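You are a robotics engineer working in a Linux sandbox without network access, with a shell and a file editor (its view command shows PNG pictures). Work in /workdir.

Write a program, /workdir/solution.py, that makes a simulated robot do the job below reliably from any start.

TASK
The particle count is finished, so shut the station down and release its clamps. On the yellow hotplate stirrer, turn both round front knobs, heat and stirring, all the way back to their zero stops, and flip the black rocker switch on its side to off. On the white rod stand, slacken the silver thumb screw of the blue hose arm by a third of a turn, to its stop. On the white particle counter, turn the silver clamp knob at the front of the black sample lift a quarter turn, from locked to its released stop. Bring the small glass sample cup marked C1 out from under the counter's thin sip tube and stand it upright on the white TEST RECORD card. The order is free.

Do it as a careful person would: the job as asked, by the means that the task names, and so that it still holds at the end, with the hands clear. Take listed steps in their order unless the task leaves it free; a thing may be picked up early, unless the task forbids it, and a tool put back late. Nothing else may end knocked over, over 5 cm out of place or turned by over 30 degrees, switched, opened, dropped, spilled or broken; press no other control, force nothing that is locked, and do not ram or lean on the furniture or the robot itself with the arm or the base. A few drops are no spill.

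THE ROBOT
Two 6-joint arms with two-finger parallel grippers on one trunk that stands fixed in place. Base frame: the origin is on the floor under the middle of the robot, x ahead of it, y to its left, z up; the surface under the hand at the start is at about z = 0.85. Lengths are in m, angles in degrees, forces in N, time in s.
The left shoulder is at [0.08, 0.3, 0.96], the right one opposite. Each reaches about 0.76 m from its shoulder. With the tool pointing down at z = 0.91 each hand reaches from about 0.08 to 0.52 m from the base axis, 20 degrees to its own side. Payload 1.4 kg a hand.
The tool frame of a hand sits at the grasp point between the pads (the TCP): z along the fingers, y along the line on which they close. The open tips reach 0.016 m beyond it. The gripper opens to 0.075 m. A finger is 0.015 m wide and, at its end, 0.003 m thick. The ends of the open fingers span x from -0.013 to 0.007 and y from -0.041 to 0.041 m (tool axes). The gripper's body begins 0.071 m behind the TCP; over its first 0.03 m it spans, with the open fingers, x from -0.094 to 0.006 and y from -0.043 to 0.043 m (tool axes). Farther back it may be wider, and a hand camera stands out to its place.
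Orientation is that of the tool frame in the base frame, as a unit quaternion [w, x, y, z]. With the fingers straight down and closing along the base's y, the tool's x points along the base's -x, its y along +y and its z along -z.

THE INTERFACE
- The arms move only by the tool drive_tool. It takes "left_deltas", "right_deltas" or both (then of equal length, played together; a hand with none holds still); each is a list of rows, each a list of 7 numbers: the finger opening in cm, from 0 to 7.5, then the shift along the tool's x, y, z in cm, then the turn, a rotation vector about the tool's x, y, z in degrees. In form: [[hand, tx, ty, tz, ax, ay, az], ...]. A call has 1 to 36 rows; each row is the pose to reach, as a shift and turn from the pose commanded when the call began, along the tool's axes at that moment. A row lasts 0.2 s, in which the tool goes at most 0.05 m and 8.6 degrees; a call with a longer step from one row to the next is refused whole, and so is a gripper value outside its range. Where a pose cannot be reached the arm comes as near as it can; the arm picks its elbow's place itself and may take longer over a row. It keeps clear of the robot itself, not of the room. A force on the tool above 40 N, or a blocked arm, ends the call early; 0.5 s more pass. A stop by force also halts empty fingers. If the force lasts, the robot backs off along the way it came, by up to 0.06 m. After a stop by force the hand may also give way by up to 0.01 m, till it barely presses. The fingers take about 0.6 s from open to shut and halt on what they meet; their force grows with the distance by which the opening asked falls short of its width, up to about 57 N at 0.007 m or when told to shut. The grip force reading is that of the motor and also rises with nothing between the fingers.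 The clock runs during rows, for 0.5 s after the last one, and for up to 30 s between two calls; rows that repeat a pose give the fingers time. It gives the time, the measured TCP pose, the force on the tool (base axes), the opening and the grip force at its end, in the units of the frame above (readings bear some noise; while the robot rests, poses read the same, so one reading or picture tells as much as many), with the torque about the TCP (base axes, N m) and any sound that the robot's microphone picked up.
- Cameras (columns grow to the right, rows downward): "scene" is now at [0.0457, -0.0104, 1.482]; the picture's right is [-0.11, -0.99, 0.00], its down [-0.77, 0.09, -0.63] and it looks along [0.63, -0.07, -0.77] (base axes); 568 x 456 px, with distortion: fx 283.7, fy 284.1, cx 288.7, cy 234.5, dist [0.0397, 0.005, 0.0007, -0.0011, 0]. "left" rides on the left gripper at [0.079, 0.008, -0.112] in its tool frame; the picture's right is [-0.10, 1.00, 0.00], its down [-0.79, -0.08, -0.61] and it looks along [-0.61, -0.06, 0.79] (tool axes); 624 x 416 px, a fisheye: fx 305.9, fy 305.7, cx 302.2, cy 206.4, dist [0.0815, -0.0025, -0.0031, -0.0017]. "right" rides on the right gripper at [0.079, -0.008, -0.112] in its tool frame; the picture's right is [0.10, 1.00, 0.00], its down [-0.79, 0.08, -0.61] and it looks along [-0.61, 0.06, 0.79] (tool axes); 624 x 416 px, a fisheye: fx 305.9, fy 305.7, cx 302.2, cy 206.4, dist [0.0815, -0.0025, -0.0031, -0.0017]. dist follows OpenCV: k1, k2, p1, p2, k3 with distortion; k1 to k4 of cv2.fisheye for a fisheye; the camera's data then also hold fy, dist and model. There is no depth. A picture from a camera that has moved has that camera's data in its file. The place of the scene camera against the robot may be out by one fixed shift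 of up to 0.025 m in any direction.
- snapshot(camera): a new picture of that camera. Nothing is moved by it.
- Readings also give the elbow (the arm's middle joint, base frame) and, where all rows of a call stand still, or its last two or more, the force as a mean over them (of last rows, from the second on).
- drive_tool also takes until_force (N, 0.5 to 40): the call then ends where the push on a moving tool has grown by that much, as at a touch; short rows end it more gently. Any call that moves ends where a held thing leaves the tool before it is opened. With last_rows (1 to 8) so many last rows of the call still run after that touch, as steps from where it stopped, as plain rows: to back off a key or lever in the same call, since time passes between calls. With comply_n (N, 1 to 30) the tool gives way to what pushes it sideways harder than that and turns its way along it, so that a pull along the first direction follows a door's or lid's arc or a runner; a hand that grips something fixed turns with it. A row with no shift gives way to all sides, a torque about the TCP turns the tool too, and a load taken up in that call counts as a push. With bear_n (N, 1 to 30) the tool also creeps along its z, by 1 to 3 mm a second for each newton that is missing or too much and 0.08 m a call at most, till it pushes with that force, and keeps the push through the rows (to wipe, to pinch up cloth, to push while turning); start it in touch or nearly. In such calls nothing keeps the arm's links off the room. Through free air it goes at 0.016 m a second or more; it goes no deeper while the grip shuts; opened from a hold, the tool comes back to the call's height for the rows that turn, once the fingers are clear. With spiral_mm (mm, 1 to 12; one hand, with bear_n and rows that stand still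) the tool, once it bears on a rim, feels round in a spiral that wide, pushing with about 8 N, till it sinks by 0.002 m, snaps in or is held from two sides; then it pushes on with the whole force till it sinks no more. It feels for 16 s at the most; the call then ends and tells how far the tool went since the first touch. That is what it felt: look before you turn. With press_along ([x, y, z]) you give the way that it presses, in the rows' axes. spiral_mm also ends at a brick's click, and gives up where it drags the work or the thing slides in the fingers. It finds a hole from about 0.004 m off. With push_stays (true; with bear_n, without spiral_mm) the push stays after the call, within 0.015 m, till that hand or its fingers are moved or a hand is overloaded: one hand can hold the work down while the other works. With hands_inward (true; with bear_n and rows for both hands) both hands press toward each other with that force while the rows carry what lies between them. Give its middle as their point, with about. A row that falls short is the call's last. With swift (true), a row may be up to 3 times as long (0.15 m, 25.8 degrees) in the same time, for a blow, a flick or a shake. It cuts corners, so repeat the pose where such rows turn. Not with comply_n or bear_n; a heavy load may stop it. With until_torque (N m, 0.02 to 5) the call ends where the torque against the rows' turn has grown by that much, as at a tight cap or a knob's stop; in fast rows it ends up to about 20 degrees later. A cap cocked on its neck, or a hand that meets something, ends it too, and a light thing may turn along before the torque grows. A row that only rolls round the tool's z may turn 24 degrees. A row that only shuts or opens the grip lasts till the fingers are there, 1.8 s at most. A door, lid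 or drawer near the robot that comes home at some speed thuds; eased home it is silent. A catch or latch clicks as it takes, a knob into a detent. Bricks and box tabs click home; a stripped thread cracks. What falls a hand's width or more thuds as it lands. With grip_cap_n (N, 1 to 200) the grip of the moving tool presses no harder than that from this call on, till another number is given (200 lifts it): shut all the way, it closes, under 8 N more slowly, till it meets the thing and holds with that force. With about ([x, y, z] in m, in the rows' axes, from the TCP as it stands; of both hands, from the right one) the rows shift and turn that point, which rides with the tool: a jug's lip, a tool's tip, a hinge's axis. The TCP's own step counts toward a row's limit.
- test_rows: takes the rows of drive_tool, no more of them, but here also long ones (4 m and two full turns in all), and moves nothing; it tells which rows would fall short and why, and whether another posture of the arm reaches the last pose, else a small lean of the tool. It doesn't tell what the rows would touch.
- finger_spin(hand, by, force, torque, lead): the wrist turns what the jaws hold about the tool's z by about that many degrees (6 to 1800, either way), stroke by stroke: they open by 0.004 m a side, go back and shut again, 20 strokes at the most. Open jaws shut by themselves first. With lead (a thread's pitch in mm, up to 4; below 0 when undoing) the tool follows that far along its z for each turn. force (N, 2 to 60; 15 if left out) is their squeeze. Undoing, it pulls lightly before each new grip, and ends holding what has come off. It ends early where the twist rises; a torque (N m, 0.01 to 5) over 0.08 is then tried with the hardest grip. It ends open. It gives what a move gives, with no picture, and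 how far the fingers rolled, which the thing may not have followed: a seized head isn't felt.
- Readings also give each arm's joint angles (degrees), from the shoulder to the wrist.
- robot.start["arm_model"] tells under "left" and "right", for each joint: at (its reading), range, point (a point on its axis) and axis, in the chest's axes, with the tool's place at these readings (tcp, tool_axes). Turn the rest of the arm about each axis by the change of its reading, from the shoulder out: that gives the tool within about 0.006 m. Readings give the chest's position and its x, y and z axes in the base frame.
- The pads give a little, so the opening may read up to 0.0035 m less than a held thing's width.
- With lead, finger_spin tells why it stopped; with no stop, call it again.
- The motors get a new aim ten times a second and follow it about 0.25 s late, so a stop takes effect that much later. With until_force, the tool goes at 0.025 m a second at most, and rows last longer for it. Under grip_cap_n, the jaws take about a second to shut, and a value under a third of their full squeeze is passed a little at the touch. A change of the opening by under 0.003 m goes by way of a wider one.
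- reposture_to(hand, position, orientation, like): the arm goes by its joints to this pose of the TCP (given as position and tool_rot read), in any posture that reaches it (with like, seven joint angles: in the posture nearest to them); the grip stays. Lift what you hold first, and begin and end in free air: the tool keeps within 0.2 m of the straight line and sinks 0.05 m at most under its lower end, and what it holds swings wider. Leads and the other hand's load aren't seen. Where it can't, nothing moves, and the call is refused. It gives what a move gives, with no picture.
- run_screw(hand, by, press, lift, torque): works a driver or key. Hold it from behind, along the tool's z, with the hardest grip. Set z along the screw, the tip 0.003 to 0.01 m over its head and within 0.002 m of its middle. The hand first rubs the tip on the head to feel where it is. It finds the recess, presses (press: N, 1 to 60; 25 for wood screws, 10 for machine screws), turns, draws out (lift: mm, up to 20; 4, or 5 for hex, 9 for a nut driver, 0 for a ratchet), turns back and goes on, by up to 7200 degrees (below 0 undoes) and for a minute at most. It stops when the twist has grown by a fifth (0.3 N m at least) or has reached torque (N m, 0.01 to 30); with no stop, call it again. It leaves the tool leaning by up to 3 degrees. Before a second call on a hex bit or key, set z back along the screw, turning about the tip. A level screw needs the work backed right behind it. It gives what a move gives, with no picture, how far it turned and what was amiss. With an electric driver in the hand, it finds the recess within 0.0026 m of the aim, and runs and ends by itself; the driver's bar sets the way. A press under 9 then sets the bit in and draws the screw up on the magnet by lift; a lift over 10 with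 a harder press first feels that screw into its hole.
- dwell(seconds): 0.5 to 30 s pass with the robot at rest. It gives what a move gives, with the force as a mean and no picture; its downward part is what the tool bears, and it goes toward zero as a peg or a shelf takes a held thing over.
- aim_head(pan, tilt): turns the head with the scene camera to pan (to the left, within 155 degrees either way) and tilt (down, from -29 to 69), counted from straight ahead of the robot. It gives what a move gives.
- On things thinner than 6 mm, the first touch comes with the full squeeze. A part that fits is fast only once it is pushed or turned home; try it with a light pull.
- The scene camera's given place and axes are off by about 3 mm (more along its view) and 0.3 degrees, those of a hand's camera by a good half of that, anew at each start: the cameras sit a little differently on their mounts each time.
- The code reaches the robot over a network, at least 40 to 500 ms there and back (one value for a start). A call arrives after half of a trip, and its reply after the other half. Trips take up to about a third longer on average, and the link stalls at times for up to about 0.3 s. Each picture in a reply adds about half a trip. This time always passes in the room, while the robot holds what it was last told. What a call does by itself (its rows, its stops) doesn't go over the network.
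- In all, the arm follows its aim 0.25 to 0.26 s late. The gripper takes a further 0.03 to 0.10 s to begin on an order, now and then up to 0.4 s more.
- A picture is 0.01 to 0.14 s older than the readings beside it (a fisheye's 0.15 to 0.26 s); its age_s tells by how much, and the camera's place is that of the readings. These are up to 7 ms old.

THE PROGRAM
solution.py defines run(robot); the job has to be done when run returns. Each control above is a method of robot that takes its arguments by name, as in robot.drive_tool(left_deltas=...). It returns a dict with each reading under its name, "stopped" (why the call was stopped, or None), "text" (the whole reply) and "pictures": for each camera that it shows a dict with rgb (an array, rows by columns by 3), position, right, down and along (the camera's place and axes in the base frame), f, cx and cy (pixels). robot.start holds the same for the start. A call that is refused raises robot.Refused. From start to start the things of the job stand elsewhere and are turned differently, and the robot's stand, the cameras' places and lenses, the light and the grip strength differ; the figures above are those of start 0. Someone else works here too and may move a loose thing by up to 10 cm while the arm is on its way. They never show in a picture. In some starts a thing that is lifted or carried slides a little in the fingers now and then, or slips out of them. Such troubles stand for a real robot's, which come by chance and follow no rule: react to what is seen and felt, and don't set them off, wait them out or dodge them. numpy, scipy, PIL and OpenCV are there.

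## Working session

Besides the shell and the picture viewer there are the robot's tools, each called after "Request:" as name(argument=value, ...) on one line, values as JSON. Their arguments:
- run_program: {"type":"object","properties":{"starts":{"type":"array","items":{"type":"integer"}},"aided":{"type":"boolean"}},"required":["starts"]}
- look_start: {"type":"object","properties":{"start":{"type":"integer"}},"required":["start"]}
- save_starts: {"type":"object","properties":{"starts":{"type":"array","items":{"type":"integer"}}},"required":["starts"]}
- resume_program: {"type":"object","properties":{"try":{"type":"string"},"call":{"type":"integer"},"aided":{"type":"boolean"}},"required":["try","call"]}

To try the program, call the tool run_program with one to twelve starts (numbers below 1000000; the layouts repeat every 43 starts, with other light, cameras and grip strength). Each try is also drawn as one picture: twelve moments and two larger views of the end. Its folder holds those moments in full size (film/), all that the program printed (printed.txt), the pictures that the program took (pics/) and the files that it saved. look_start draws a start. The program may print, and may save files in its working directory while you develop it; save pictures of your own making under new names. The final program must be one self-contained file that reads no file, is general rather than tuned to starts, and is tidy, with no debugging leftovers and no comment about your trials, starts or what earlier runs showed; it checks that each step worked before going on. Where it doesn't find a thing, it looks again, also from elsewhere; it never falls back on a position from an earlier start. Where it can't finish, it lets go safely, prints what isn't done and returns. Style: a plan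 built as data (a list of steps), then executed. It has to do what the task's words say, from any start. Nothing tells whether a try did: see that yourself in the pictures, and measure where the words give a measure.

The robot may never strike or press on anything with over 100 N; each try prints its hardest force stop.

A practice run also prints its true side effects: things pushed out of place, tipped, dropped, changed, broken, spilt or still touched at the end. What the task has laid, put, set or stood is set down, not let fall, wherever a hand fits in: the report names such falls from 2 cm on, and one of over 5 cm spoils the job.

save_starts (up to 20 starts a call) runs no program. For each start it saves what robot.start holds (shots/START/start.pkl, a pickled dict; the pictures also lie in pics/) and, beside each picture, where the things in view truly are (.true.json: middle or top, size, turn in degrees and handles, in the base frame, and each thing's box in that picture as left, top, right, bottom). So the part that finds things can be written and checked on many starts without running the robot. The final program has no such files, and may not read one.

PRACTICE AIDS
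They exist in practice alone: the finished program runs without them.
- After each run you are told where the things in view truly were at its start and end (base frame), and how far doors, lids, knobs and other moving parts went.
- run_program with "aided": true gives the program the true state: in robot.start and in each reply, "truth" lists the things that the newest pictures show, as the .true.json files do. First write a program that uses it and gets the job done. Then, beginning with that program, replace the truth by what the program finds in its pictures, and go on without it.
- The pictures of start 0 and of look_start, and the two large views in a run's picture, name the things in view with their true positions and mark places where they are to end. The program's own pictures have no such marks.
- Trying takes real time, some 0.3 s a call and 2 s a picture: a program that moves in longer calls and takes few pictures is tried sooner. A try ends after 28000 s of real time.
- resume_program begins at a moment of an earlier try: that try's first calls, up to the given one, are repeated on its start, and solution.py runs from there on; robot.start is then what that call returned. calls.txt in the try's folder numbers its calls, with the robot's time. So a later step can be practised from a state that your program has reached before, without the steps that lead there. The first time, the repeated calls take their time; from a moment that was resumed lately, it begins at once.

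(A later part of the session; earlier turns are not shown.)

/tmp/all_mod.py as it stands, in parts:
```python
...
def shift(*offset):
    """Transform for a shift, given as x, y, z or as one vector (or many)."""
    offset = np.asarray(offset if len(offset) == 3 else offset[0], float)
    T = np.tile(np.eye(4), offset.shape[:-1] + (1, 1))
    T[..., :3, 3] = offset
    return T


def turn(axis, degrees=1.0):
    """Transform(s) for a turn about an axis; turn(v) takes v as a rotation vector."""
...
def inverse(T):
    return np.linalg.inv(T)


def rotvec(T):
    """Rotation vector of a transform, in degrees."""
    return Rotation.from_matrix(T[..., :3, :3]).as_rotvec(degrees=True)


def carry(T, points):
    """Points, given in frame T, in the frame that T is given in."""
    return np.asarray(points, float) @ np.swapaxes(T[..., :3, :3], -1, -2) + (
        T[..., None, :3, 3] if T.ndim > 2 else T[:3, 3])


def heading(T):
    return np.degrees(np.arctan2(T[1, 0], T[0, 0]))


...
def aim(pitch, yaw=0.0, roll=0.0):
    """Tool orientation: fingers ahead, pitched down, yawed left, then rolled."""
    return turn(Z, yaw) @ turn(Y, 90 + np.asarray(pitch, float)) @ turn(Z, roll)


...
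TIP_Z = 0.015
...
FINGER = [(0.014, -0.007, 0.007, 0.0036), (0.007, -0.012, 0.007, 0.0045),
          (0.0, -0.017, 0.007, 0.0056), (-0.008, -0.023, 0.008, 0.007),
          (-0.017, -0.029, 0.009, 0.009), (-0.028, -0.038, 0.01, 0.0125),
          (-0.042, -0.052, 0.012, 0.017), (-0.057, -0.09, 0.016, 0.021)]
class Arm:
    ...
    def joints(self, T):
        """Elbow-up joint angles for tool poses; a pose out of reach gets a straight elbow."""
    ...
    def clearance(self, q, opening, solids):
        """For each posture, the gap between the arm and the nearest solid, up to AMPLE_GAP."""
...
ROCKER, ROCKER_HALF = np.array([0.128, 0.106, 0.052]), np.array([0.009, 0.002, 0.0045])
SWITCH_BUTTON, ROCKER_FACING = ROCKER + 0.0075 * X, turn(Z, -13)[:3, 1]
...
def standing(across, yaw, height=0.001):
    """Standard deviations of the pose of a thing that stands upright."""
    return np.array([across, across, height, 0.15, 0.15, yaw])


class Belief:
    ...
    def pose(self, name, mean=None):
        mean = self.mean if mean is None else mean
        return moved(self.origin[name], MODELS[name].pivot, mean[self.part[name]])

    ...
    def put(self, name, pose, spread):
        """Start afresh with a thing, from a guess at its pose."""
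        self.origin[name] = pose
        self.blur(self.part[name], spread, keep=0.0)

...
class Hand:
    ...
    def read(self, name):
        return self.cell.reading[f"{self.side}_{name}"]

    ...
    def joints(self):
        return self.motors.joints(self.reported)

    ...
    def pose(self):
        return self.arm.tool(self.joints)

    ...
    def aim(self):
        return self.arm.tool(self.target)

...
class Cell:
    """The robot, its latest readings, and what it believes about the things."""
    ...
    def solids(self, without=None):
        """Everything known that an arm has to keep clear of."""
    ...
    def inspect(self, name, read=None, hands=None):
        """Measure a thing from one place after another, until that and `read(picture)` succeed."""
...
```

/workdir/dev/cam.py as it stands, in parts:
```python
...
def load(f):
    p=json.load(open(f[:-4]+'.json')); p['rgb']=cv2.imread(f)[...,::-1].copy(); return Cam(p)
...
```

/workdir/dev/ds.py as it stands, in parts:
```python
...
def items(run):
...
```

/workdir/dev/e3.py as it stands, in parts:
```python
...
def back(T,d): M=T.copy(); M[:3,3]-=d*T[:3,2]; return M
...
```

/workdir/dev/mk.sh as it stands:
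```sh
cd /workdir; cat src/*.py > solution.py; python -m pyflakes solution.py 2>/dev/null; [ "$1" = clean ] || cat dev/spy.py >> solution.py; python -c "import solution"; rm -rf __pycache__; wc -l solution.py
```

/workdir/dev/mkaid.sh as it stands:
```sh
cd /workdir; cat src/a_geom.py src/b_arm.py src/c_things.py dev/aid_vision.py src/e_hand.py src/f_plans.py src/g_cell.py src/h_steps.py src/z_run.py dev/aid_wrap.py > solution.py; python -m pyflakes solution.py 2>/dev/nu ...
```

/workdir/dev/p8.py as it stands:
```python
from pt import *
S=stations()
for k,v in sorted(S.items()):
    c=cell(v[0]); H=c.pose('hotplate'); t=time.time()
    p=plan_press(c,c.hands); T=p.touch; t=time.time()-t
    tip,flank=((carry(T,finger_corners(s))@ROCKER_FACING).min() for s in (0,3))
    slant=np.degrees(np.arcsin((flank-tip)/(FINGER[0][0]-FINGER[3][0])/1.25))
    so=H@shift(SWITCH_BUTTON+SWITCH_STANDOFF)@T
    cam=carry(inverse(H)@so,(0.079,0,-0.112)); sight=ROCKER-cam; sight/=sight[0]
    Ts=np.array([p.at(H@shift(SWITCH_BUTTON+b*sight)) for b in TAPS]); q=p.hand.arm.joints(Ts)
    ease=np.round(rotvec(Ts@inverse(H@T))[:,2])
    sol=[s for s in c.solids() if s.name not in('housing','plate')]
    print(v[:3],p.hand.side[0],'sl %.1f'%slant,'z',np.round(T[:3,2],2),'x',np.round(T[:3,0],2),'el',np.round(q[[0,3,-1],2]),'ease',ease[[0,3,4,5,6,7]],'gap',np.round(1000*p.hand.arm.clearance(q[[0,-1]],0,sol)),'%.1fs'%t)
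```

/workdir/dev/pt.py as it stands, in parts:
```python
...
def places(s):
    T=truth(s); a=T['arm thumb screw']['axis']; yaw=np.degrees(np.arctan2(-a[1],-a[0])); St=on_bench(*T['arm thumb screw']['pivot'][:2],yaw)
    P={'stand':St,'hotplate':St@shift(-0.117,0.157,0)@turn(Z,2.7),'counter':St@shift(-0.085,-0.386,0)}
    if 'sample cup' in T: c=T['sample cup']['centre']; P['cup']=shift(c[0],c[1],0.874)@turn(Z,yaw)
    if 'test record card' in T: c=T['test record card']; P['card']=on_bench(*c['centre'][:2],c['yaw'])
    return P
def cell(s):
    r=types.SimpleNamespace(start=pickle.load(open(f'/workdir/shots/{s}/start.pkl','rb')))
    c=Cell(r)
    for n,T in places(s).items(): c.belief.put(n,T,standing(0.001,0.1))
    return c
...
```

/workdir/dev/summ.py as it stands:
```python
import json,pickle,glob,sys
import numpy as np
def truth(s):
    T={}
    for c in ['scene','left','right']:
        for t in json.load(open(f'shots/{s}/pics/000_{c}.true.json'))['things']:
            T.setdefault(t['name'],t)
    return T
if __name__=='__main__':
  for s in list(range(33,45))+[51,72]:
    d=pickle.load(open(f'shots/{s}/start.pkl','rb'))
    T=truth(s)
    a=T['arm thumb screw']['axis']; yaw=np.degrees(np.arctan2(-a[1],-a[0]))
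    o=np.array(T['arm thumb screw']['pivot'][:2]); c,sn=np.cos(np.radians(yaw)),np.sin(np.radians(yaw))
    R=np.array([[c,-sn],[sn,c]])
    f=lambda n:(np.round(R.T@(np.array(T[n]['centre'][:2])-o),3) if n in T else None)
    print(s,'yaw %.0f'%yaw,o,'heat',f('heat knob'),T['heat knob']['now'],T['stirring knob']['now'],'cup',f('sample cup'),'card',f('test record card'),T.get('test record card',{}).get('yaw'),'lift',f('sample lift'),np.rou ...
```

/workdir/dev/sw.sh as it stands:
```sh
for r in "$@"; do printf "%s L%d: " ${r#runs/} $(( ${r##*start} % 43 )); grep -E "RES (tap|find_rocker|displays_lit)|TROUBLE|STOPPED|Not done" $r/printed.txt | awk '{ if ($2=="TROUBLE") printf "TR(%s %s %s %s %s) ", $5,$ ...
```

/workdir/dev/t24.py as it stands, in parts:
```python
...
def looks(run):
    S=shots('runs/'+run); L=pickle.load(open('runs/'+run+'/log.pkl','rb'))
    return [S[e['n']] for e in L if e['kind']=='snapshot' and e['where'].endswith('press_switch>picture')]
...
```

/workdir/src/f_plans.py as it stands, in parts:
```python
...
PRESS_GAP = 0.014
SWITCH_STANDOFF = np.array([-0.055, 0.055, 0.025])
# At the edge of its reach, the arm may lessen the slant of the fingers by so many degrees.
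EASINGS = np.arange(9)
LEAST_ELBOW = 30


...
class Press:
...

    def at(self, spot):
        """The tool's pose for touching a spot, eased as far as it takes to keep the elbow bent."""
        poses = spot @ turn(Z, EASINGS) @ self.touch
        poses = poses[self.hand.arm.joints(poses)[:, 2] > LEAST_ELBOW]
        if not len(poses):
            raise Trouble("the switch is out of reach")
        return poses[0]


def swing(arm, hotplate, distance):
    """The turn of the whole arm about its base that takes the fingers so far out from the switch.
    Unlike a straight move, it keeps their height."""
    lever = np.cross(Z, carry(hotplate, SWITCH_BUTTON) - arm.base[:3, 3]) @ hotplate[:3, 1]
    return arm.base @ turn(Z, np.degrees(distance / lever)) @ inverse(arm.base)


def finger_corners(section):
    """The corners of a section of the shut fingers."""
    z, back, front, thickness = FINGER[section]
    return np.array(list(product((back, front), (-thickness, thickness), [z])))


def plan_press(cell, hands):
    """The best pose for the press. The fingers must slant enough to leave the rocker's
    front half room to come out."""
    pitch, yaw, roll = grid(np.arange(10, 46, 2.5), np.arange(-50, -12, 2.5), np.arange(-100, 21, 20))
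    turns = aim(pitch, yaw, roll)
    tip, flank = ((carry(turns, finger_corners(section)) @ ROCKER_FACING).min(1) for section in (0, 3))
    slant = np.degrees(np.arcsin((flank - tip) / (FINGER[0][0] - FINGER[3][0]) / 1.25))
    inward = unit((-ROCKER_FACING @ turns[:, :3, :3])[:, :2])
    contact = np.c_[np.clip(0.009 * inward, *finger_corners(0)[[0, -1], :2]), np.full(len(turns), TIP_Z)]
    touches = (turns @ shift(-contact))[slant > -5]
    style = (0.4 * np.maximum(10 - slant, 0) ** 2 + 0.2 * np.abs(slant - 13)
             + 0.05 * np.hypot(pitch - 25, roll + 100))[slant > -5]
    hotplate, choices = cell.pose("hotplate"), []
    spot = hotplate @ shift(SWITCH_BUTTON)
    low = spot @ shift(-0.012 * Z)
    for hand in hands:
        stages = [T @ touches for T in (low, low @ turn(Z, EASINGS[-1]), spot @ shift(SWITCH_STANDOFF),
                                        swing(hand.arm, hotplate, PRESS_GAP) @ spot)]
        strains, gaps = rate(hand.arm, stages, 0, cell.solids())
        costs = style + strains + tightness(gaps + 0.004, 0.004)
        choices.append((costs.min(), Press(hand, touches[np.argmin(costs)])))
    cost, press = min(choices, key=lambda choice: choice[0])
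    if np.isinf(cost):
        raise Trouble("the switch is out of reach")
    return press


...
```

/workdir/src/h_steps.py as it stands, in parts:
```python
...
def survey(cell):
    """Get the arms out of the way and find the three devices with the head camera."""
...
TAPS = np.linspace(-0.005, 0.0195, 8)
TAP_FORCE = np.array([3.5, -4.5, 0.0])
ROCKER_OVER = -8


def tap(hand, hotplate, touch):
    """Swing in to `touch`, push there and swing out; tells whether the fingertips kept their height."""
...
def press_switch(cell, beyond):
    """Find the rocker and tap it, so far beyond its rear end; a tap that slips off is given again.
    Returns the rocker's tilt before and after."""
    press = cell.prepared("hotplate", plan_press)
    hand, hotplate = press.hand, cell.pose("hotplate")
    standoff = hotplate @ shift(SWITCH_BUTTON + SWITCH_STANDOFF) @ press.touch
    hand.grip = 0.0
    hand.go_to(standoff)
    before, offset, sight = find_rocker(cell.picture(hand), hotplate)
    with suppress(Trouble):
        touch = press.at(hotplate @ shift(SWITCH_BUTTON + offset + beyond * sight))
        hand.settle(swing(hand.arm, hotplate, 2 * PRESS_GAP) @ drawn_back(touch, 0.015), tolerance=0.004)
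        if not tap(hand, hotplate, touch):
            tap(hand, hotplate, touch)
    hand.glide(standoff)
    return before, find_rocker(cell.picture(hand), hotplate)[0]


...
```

```bash
cd /workdir; cat > dev/p9.py <<'EOF'
from pt import *
import glob
for run in sorted(glob.glob('runs/041_start*')):
    if int(run.split('start')[1])%43!=1: continue
    L=pickle.load(open(run+'/log.pkl','rb')); f=[e for e in L if e['kind']=='fit' and e['name']=='hotplate' and e['ok']]
    err=[l for l in open(run+'/printed.txt') if l.startswith('ARM right')][0]; err=np.array(err[err.index('[')+1:err.index(']')].split(),float); err[:3]/=1000
    c=cell(1); H0=c.pose('hotplate')
    print(run[9:],[(e['camera'],np.round(1000*carry(inverse(H0),e['pose'][:3,3]),1),round(heading(inverse(H0)@e['pose']),1)) for e in f[1:3]],err[:3]*1000)
EOF
python dev/p9.py; python - <<'EOF'
import json
for c in ('scene','right'):
    for t in json.load(open(f'/workdir/shots/1/pics/000_{c}.true.json'))['things']:
        if 'knob' in t['name'] and 'lift' not in t['name'] or 'switch' in t['name']: print(t['name'],t['centre'])
EOF
```

```text
start2151 [('scene', array([-3.1, -2.7,  3.4]), np.float64(1.9)), ('right', array([-9.6,  4.9, -7. ]), np.float64(-0.2))] [-4.9 -0.3 -0.3]
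start3011 [('scene', array([-13.4,   1.1,   3.3]), np.float64(1.0)), ('right', array([-10. ,   6. ,  -7.5]), np.float64(0.0))] [-5.5  0.9  0.2]
start3054 [('scene', array([-16.2,  -7.4,   4.1]), np.float64(-0.4)), ('right', array([-6.6,  3.9, -9.4]), np.float64(-0.7))] [-8.6  0.9 -0.3]
start3097 [('scene', array([-23.7,   2.9,   4. ]), np.float64(-1.4)), ('right', array([-8.1,  5.6, -7.1]), np.float64(-0.5))] [-7.3  2.3 -0.4]
start388 [('scene', array([-12.2,   7.5,   2.1]), np.float64(3.1)), ('right', array([-5.4,  6.7, -6.6]), np.float64(-0.0))] [-5.2  1.4 -0.3]
start431 [('scene', array([-12.7,   7.3,   2. ]), np.float64(0.1)), ('right', array([-8.8,  7.1, -7.2]), np.float64(-0.4))] [-4.6  1.2 -0.4]
start44 [('scene', array([-7.1, -3.9,  8.1]), np.float64(-0.7)), ('right', array([-8.4,  6.1, -5.4]), np.float64(-0.2))] [-5.4  0.  -0.6]
heat knob [0.558, -0.499, 0.901]
stirring knob [0.501, -0.561, 0.901]
stirrer power switch [0.697, -0.54, 0.902]
heat knob [0.558, -0.499, 0.901]
stirring knob [0.501, -0.561, 0.901]
stirrer power switch [0.697, -0.54, 0.902]
```

```bash
cd /workdir; ls shots | tr '\n' ' '; ls runs/041_start44/pics
```

```text
0 1 10 11 12 13 14 15 16 17 18 19 2 20 21 22 23 24 25 26 27 28 29 3 30 31 32 33 34 35 36 37 38 39 4 40 41 42 43 44 5 51 6 7 72 8 9 000_left.json
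000_left.png
000_right.json
000_right.png
000_scene.json
000_scene.png
007_scene.json
007_scene.png
011_right.json
011_right.png
013_scene.json
013_scene.png
```

```bash
cd /workdir; cat runs/041_start44/calls.txt | head -12 | cut -c1-150; cat > dev/rp.py <<'EOF'
from pt import *
import json,glob,cv2
class End(BaseException): pass
class Replay:
    class Refused(Exception): pass
    def __init__(s,run,start):
        s.start=pickle.load(open(f'shots/{start}/start.pkl','rb')); s.L=[e for e in pickle.load(open(run+'/log.pkl','rb')) if e['kind']!='fit']
        s.pics=[f for f in sorted(glob.glob(run+'/pics/*.png')) if not f.split('/')[-1].startswith('000')]
    def __getattr__(s,k):
        def g(**kw):
            if not s.L or s.L[0]['kind']!=k: raise End
            out=dict(s.L.pop(0)['out'])
            if k=='snapshot':
                f=s.pics.pop(0); p=json.load(open(f[:-4]+'.json')); p['rgb']=cv2.imread(f)[...,::-1].copy(); out['pictures']={kw['camera']:p}
            return out
        return g
if __name__=='__main__':
    c=Cell(Replay('runs/041_start44',44)); survey(c); c.inspect('hotplate',hands=[c.hands[1]])
    H=c.pose('hotplate'); print(H[:3,3],heading(H),c.belief.mean[c.belief.part['right']])
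    arm=c.hands[1].arm
    for pitch,yaw in ((12.5,-17.5),(12.5,-15),(12.5,-12.5),(15,-12.5)):
        T=aim(pitch,yaw,-100)@shift(-0.007,0,-TIP_Z); spot=H@shift(SWITCH_BUTTON); low=spot@shift(-0.012*Z)
        for n,S in dict(low=low,eased=low@turn(Z,8),so=spot@shift(SWITCH_STANDOFF),sw=swing(arm,H,PRESS_GAP)@spot).items():
            q=arm.joints(S@T); print(pitch,yaw,n,np.round(q),sorted((round(1000*float(arm.clearance(q,0,[s])[0]),1),s.name) for s in c.solids())[:2])
EOF
python dev/rp.py
```

```text
1 1.6 s drive_tool
2 3.3 s drive_tool
3 6.4 s drive_tool
4 9.7 s drive_tool
5 10.8 s dwell
6 11.0 s snapshot
7 20.2 s drive_tool
8 21.3 s dwell
9 21.5 s snapshot
10 24.4 s dwell
11 24.7 s snapshot
[ 0.536 -0.532  0.85 ] -43.037571812861515 [-0.005  0.    -0.001 -0.013 -0.048 -0.048 -0.075 -0.205 -0.104 -1.979  0.318  0.306  0.    -0.     0.    -0.038 -0.109  0.016]
12.5 -17.5 low [ -6.  92.  14.   8.  52. -84.] [(-0.8, 'housing'), (2.1, 'bench')]
12.5 -17.5 eased [ -7.  78.  43. -11.  44. -88.] [(-0.3, 'heat knob'), (2.0, 'bench')]
12.5 -17.5 so [  1.  87.  14.  17.  59. -78.] [(38.7, 'bench'), (56.2, 'housing')]
12.5 -17.5 sw [ -5.  90.  14.   9.  52. -84.] [(13.1, 'housing'), (14.0, 'bench')]
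12.5 -15 low [ -6.  92.  14.   6.  50. -85.] [(2.0, 'bench'), (2.7, 'heat knob')]
12.5 -15 eased [ -8.  75.  49. -15.  41. -89.] [(-1.5, 'heat knob'), (2.0, 'bench')]
12.5 -15 so [  1.  80.  28.   7.  57. -81.] [(39.0, 'bench'), (59.4, 'housing')]
12.5 -15 sw [ -5.  89.  17.   6.  50. -85.] [(14.0, 'bench'), (17.9, 'housing')]
12.5 -12.5 low [ -7.  82.  34.  -5.  47. -86.] [(1.0, 'heat knob'), (2.0, 'bench')]
12.5 -12.5 eased [ -8.  73.  54. -18.  38. -90.] [(-2.8, 'heat knob'), (-1.1, 'housing')]
12.5 -12.5 so [  1.  75.  39.  -0.  54. -82.] [(39.0, 'bench'), (59.4, 'housing')]
12.5 -12.5 sw [ -5.  81.  34.  -4.  47. -86.] [(14.0, 'bench'), (15.6, 'heat knob')]
15 -12.5 low [ -7.  82.  31.   1.  46. -84.] [(4.0, 'housing'), (5.3, 'heat knob')]
15 -12.5 eased [ -8.  72.  52. -13.  38. -88.] [(-1.2, 'housing'), (-0.2, 'panel')]
15 -12.5 so [  1.  75.  35.   7.  53. -79.] [(43.5, 'bench'), (59.4, 'housing')]
15 -12.5 sw [ -6.  81.  30.   3.  46. -84.] [(17.9, 'housing'), (18.5, 'bench')]
```

```bash
cd /workdir; python - <<'EOF'
p='src/f_plans.py'; s=open(p).read()
def rep(a,b):
    global s
    assert s.count(a)==1,a
    s=s.replace(a,b)
rep('''# At the edge of its reach, the arm may lessen the slant of the fingers by so many degrees.
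EASINGS = np.arange(9)
LEAST_ELBOW = 30
''','''LEAST_ELBOW = 30
''')
rep('''    def at(self, spot):
        """The tool's pose for touching a spot, eased as far as it takes to keep the elbow bent."""
        poses = spot @ turn(Z, EASINGS) @ self.touch
''','''    def at(self, spot, easing):
        """The tool's pose for touching a spot. To keep the elbow bent, the fingers may
        slant up to `easing` degrees less."""
        poses = spot @ turn(Z, np.arange(easing + 1)) @ self.touch
''')
rep("np.arange(-50, -12, 2.5)","np.arange(-50, -7, 2.5)")
rep('''    touches = (turns @ shift(-contact))[slant > -5]
    style = (0.4 * np.maximum(10 - slant, 0) ** 2 + 0.2 * np.abs(slant - 13)
             + 0.05 * np.hypot(pitch - 25, roll + 100))[slant > -5]
''','''    touches = turns @ shift(-contact)
    style = (0.4 * np.maximum(10 - slant, 0) ** 2 + 0.2 * np.abs(slant - 13)
             + 0.05 * np.hypot(pitch - 25, roll + 100))
''')
rep('''    low = spot @ shift(-0.012 * Z)
    for hand in hands:
        stages = [T @ touches for T in (low, low @ turn(Z, EASINGS[-1]), spot @ shift(SWITCH_STANDOFF),
''','''    for hand in hands:
        stages = [T @ touches for T in (spot @ shift(-0.012 * Z), spot @ shift(SWITCH_STANDOFF),
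''')
open(p,'w').write(s)
p='src/h_steps.py'; s=open(p).read()
rep('''        touch = press.at(hotplate @ shift(SWITCH_BUTTON + offset + beyond * sight))
''','''        spot = hotplate @ shift(SWITCH_BUTTON + offset + beyond * sight)
        touch = press.at(spot, easing=0 if before < ROCKER_OVER else MOST_EASING)
''')
rep('''ROCKER_OVER = -8
''','''ROCKER_OVER = -8
# Fingers that slant less reach farther, but would push a rocker that is over a little way back.
MOST_EASING = 8
''')
open(p,'w').write(s)
EOF
cat > dev/p10.py <<'EOF'
from rp import *
c=Cell(Replay('runs/041_start44',44)); survey(c); c.inspect('hotplate',hands=[c.hands[1]])
H0=c.pose('hotplate')
for dx in (-0.01,-0.005,0,0.005,0.01,0.015,0.02,0.025):
  for yaw in (-1.5,0,1.5):
    H=H0@shift(dx,0,0)@turn(Z,yaw); c.belief.put('hotplate',H,standing(0.001,0.1))
    try: p=plan_press(c,[c.hands[1]])
    except Trouble as t: print(dx,yaw,t); continue
    T=p.touch; tip,flank=((carry(T,finger_corners(s))@ROCKER_FACING).min() for s in (0,3))
    slant=np.degrees(np.arcsin((flank-tip)/(FINGER[0][0]-FINGER[3][0])/1.25))
    so=H@shift(SWITCH_BUTTON+SWITCH_STANDOFF)@T; cam=carry(inverse(H)@so,(0.079,0,-0.112)); sight=ROCKER-cam; sight/=sight[0]
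    e=[]
    for b in TAPS:
        try: e.append(int(round(rotvec(p.at(H@shift(SWITCH_BUTTON+b*sight),8)@inverse(H@T))[2])))
        except Trouble: e.append('-')
    print(dx,yaw,'sl %.1f'%slant,np.round(T[:3,2],2),np.round(T[:3,0],2),e,'so el %.0f'%p.hand.arm.joints(so)[2])
EOF
python dev/p10.py; sed -i 's/p.at(H@shift(SWITCH_BUTTON+b\*sight))/p.at(H@shift(SWITCH_BUTTON+b*sight),8)/' dev/p8.py; python dev/p8.py | cut -c1-100
```

```text
-0.01 -1.5 sl -1.7 [ 0.94 -0.25 -0.22] [-0.22 -0.96  0.17] [0, 1, 2, 2, 3, 4, 5, 6] so el 28
-0.01 0 sl -1.7 [ 0.94 -0.25 -0.22] [-0.22 -0.96  0.17] [0, 0, 0, 1, 2, 3, 3, 4] so el 37
-0.01 1.5 sl 0.4 [ 0.93 -0.29 -0.22] [-0.26 -0.95  0.17] [0, 0, 1, 2, 3, 4, 4, 5] so el 35
-0.005 -1.5 sl -3.7 [ 0.95 -0.21 -0.22] [-0.18 -0.97  0.17] [0, 0, 0, 1, 2, 3, 4, 5] so el 36
-0.005 0 sl -1.7 [ 0.94 -0.25 -0.22] [-0.22 -0.96  0.17] [0, 1, 1, 2, 3, 4, 5, 6] so el 33
-0.005 1.5 sl -1.7 [ 0.94 -0.25 -0.22] [-0.22 -0.96  0.17] [0, 0, 0, 1, 2, 2, 3, 4] so el 40
0 -1.5 sl -3.7 [ 0.95 -0.21 -0.22] [-0.18 -0.97  0.17] [0, 1, 2, 3, 3, 4, 5, 6] so el 31
0 0 sl -3.7 [ 0.95 -0.21 -0.22] [-0.18 -0.97  0.17] [0, 0, 0, 1, 2, 3, 4, 5] so el 39
0 1.5 sl -1.7 [ 0.94 -0.25 -0.22] [-0.22 -0.96  0.17] [0, 0, 1, 2, 3, 4, 5, 6] so el 37
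0.005 -1.5 sl -5.7 [ 0.96 -0.17 -0.22] [-0.13 -0.98  0.17] [0, 0, 1, 1, 2, 3, 4, 5] so el 37
0.005 0 sl -3.7 [ 0.95 -0.21 -0.22] [-0.18 -0.97  0.17] [0, 1, 2, 2, 3, 4, 5, 6] so el 35
0.005 1.5 sl -3.7 [ 0.95 -0.21 -0.22] [-0.18 -0.97  0.17] [0, 0, 0, 1, 2, 3, 4, 5] so el 42
0.01 -1.5 sl -5.7 [ 0.96 -0.17 -0.22] [-0.13 -0.98  0.17] [0, 1, 2, 3, 4, 5, 6, 7] so el 33
0.01 0 sl -5.7 [ 0.96 -0.17 -0.22] [-0.13 -0.98  0.17] [0, 0, 0, 1, 2, 3, 4, 5] so el 40
0.01 1.5 sl -3.7 [ 0.95 -0.21 -0.22] [-0.18 -0.97  0.17] [0, 0, 1, 2, 3, 4, 5, 6] so el 38
0.015 -1.5 sl -7.7 [ 0.97 -0.13 -0.22] [-0.09 -0.98  0.17] [0, 0, 1, 2, 3, 4, 5, 6] so el 38
0.015 0 sl -5.7 [ 0.96 -0.17 -0.22] [-0.13 -0.98  0.17] [0, 1, 2, 3, 4, 5, 6, 7] so el 36
0.015 1.5 sl -5.7 [ 0.96 -0.17 -0.22] [-0.13 -0.98  0.17] [0, 0, 0, 1, 2, 3, 4, 5] so el 43
0.02 -1.5 sl -7.7 [ 0.97 -0.13 -0.22] [-0.09 -0.98  0.17] [0, 1, 2, 3, 4, 5, 7, 8] so el 34
0.02 0 sl -7.7 [ 0.96 -0.13 -0.26] [-0.08 -0.98  0.17] [0, 1, 2, 3, 4, 5, 6, 7] so el 37
0.02 1.5 sl -5.7 [ 0.96 -0.17 -0.22] [-0.13 -0.98  0.17] [0, 1, 2, 3, 4, 5, 6, 7] so el 39
0.025 -1.5 the switch is out of reach
0.025 0 sl -7.7 [ 0.97 -0.13 -0.22] [-0.09 -0.98  0.17] [0, 1, 2, 3, 4, 5, 7, 8] so el 37
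0.025 1.5 sl -7.7 [ 0.96 -0.13 -0.26] [-0.08 -0.98  0.17] [0, 0, 1, 3, 4, 5, 6, 7] so el 40
[1] r sl 0.4 z [ 0.93 -0.29 -0.22] x [-0.26 -0.95  0.17] el [35. 33. 31.] ease [-0.  2.  3.  3.  4. 
[2] l sl 13.7 z [ 0.74 -0.52 -0.42] x [-0.5  -0.85  0.16] el [98. 95. 90.] ease [0. 0. 0. 0. 0. 0.] 
[11] l sl 13.7 z [ 0.74 -0.52 -0.42] x [-0.5  -0.85  0.16] el [97. 94. 90.] ease [0. 0. 0. 0. 0. 0.]
[4] l sl 13.7 z [ 0.74 -0.52 -0.42] x [-0.5  -0.85  0.16] el [85. 82. 78.] ease [0. 0. 0. 0. 0. 0.] 
[8] l sl 13.7 z [ 0.74 -0.52 -0.42] x [-0.5  -0.85  0.16] el [57. 50. 39.] ease [0. 0. 0. 0. 0. 0.] 
[7, 15, 17] l sl 13.7 z [ 0.74 -0.52 -0.42] x [-0.5  -0.85  0.16] el [83. 79. 74.] ease [0. 0. 0. 0.
[0, 30] l sl 13.7 z [ 0.74 -0.52 -0.42] x [-0.5  -0.85  0.16] el [80. 76. 70.] ease [0. 0. 0. 0. 0. 
[24] l sl 11.8 z [ 0.76 -0.49 -0.42] x [-0.47 -0.87  0.16] el [57. 53. 45.] ease [0. 0. 0. 0. 0. 0.]
[29] l sl 8.4 z [ 0.87 -0.45 -0.22] x [-0.42 -0.89  0.17] el [47. 41. 34.] ease [0. 0. 0. 0. 0. 1.] 
[27] l sl 13.7 z [ 0.74 -0.52 -0.42] x [-0.5  -0.85  0.16] el [62. 56. 47.] ease [0. 0. 0. 0. 0. 0.]
[3] l sl 13.7 z [ 0.74 -0.52 -0.42] x [-0.5  -0.85  0.16] el [60. 55. 45.] ease [0. 0. 0. 0. 0. 0.] 
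[9, 16, 18] l sl 11.8 z [ 0.76 -0.49 -0.42] x [-0.47 -0.87  0.16] el [60. 55. 45.] ease [0. 0. 0. 0.
[13] l sl 12.0 z [ 0.78 -0.5  -0.38] x [-0.47 -0.87  0.16] el [56. 50. 40.] ease [0. 0. 0. 0. 0. 0.]
[19, 35] l sl 10.3 z [ 0.83 -0.48 -0.3 ] x [-0.45 -0.88  0.17] el [56. 50. 41.] ease [-0. -0. -0. -0
[34, 37] l sl 8.4 z [ 0.87 -0.45 -0.22] x [-0.42 -0.89  0.17] el [51. 42. 32.] ease [0. 0. 0. 0. 1. 
[14, 22, 33] l sl 8.4 z [ 0.87 -0.45 -0.22] x [-0.42 -0.89  0.17] el [53. 45. 32.] ease [0. 0. 0. 0.
[10, 21, 25] l sl 8.4 z [ 0.87 -0.45 -0.22] x [-0.42 -0.89  0.17] el [49. 40. 33.] ease [0. 0. 0. 0.
[5, 6, 12] l sl 6.4 z [ 0.88 -0.41 -0.22] x [-0.38 -0.91  0.17] el [47. 38. 33.] ease [-0. -0. -0.  
```

```bash
cd /workdir; sed -i 's/SWITCH_STANDOFF = np.array(\[-0.055, 0.055, 0.025\])/SWITCH_STANDOFF = np.array([-0.06, 0.055, 0.025])/' src/f_plans.py; sh dev/mk.sh && echo 'PLAN[:] = [PLAN[0], PLAN[3]]' >> solution.py
```

```text
1965 solution.py
```

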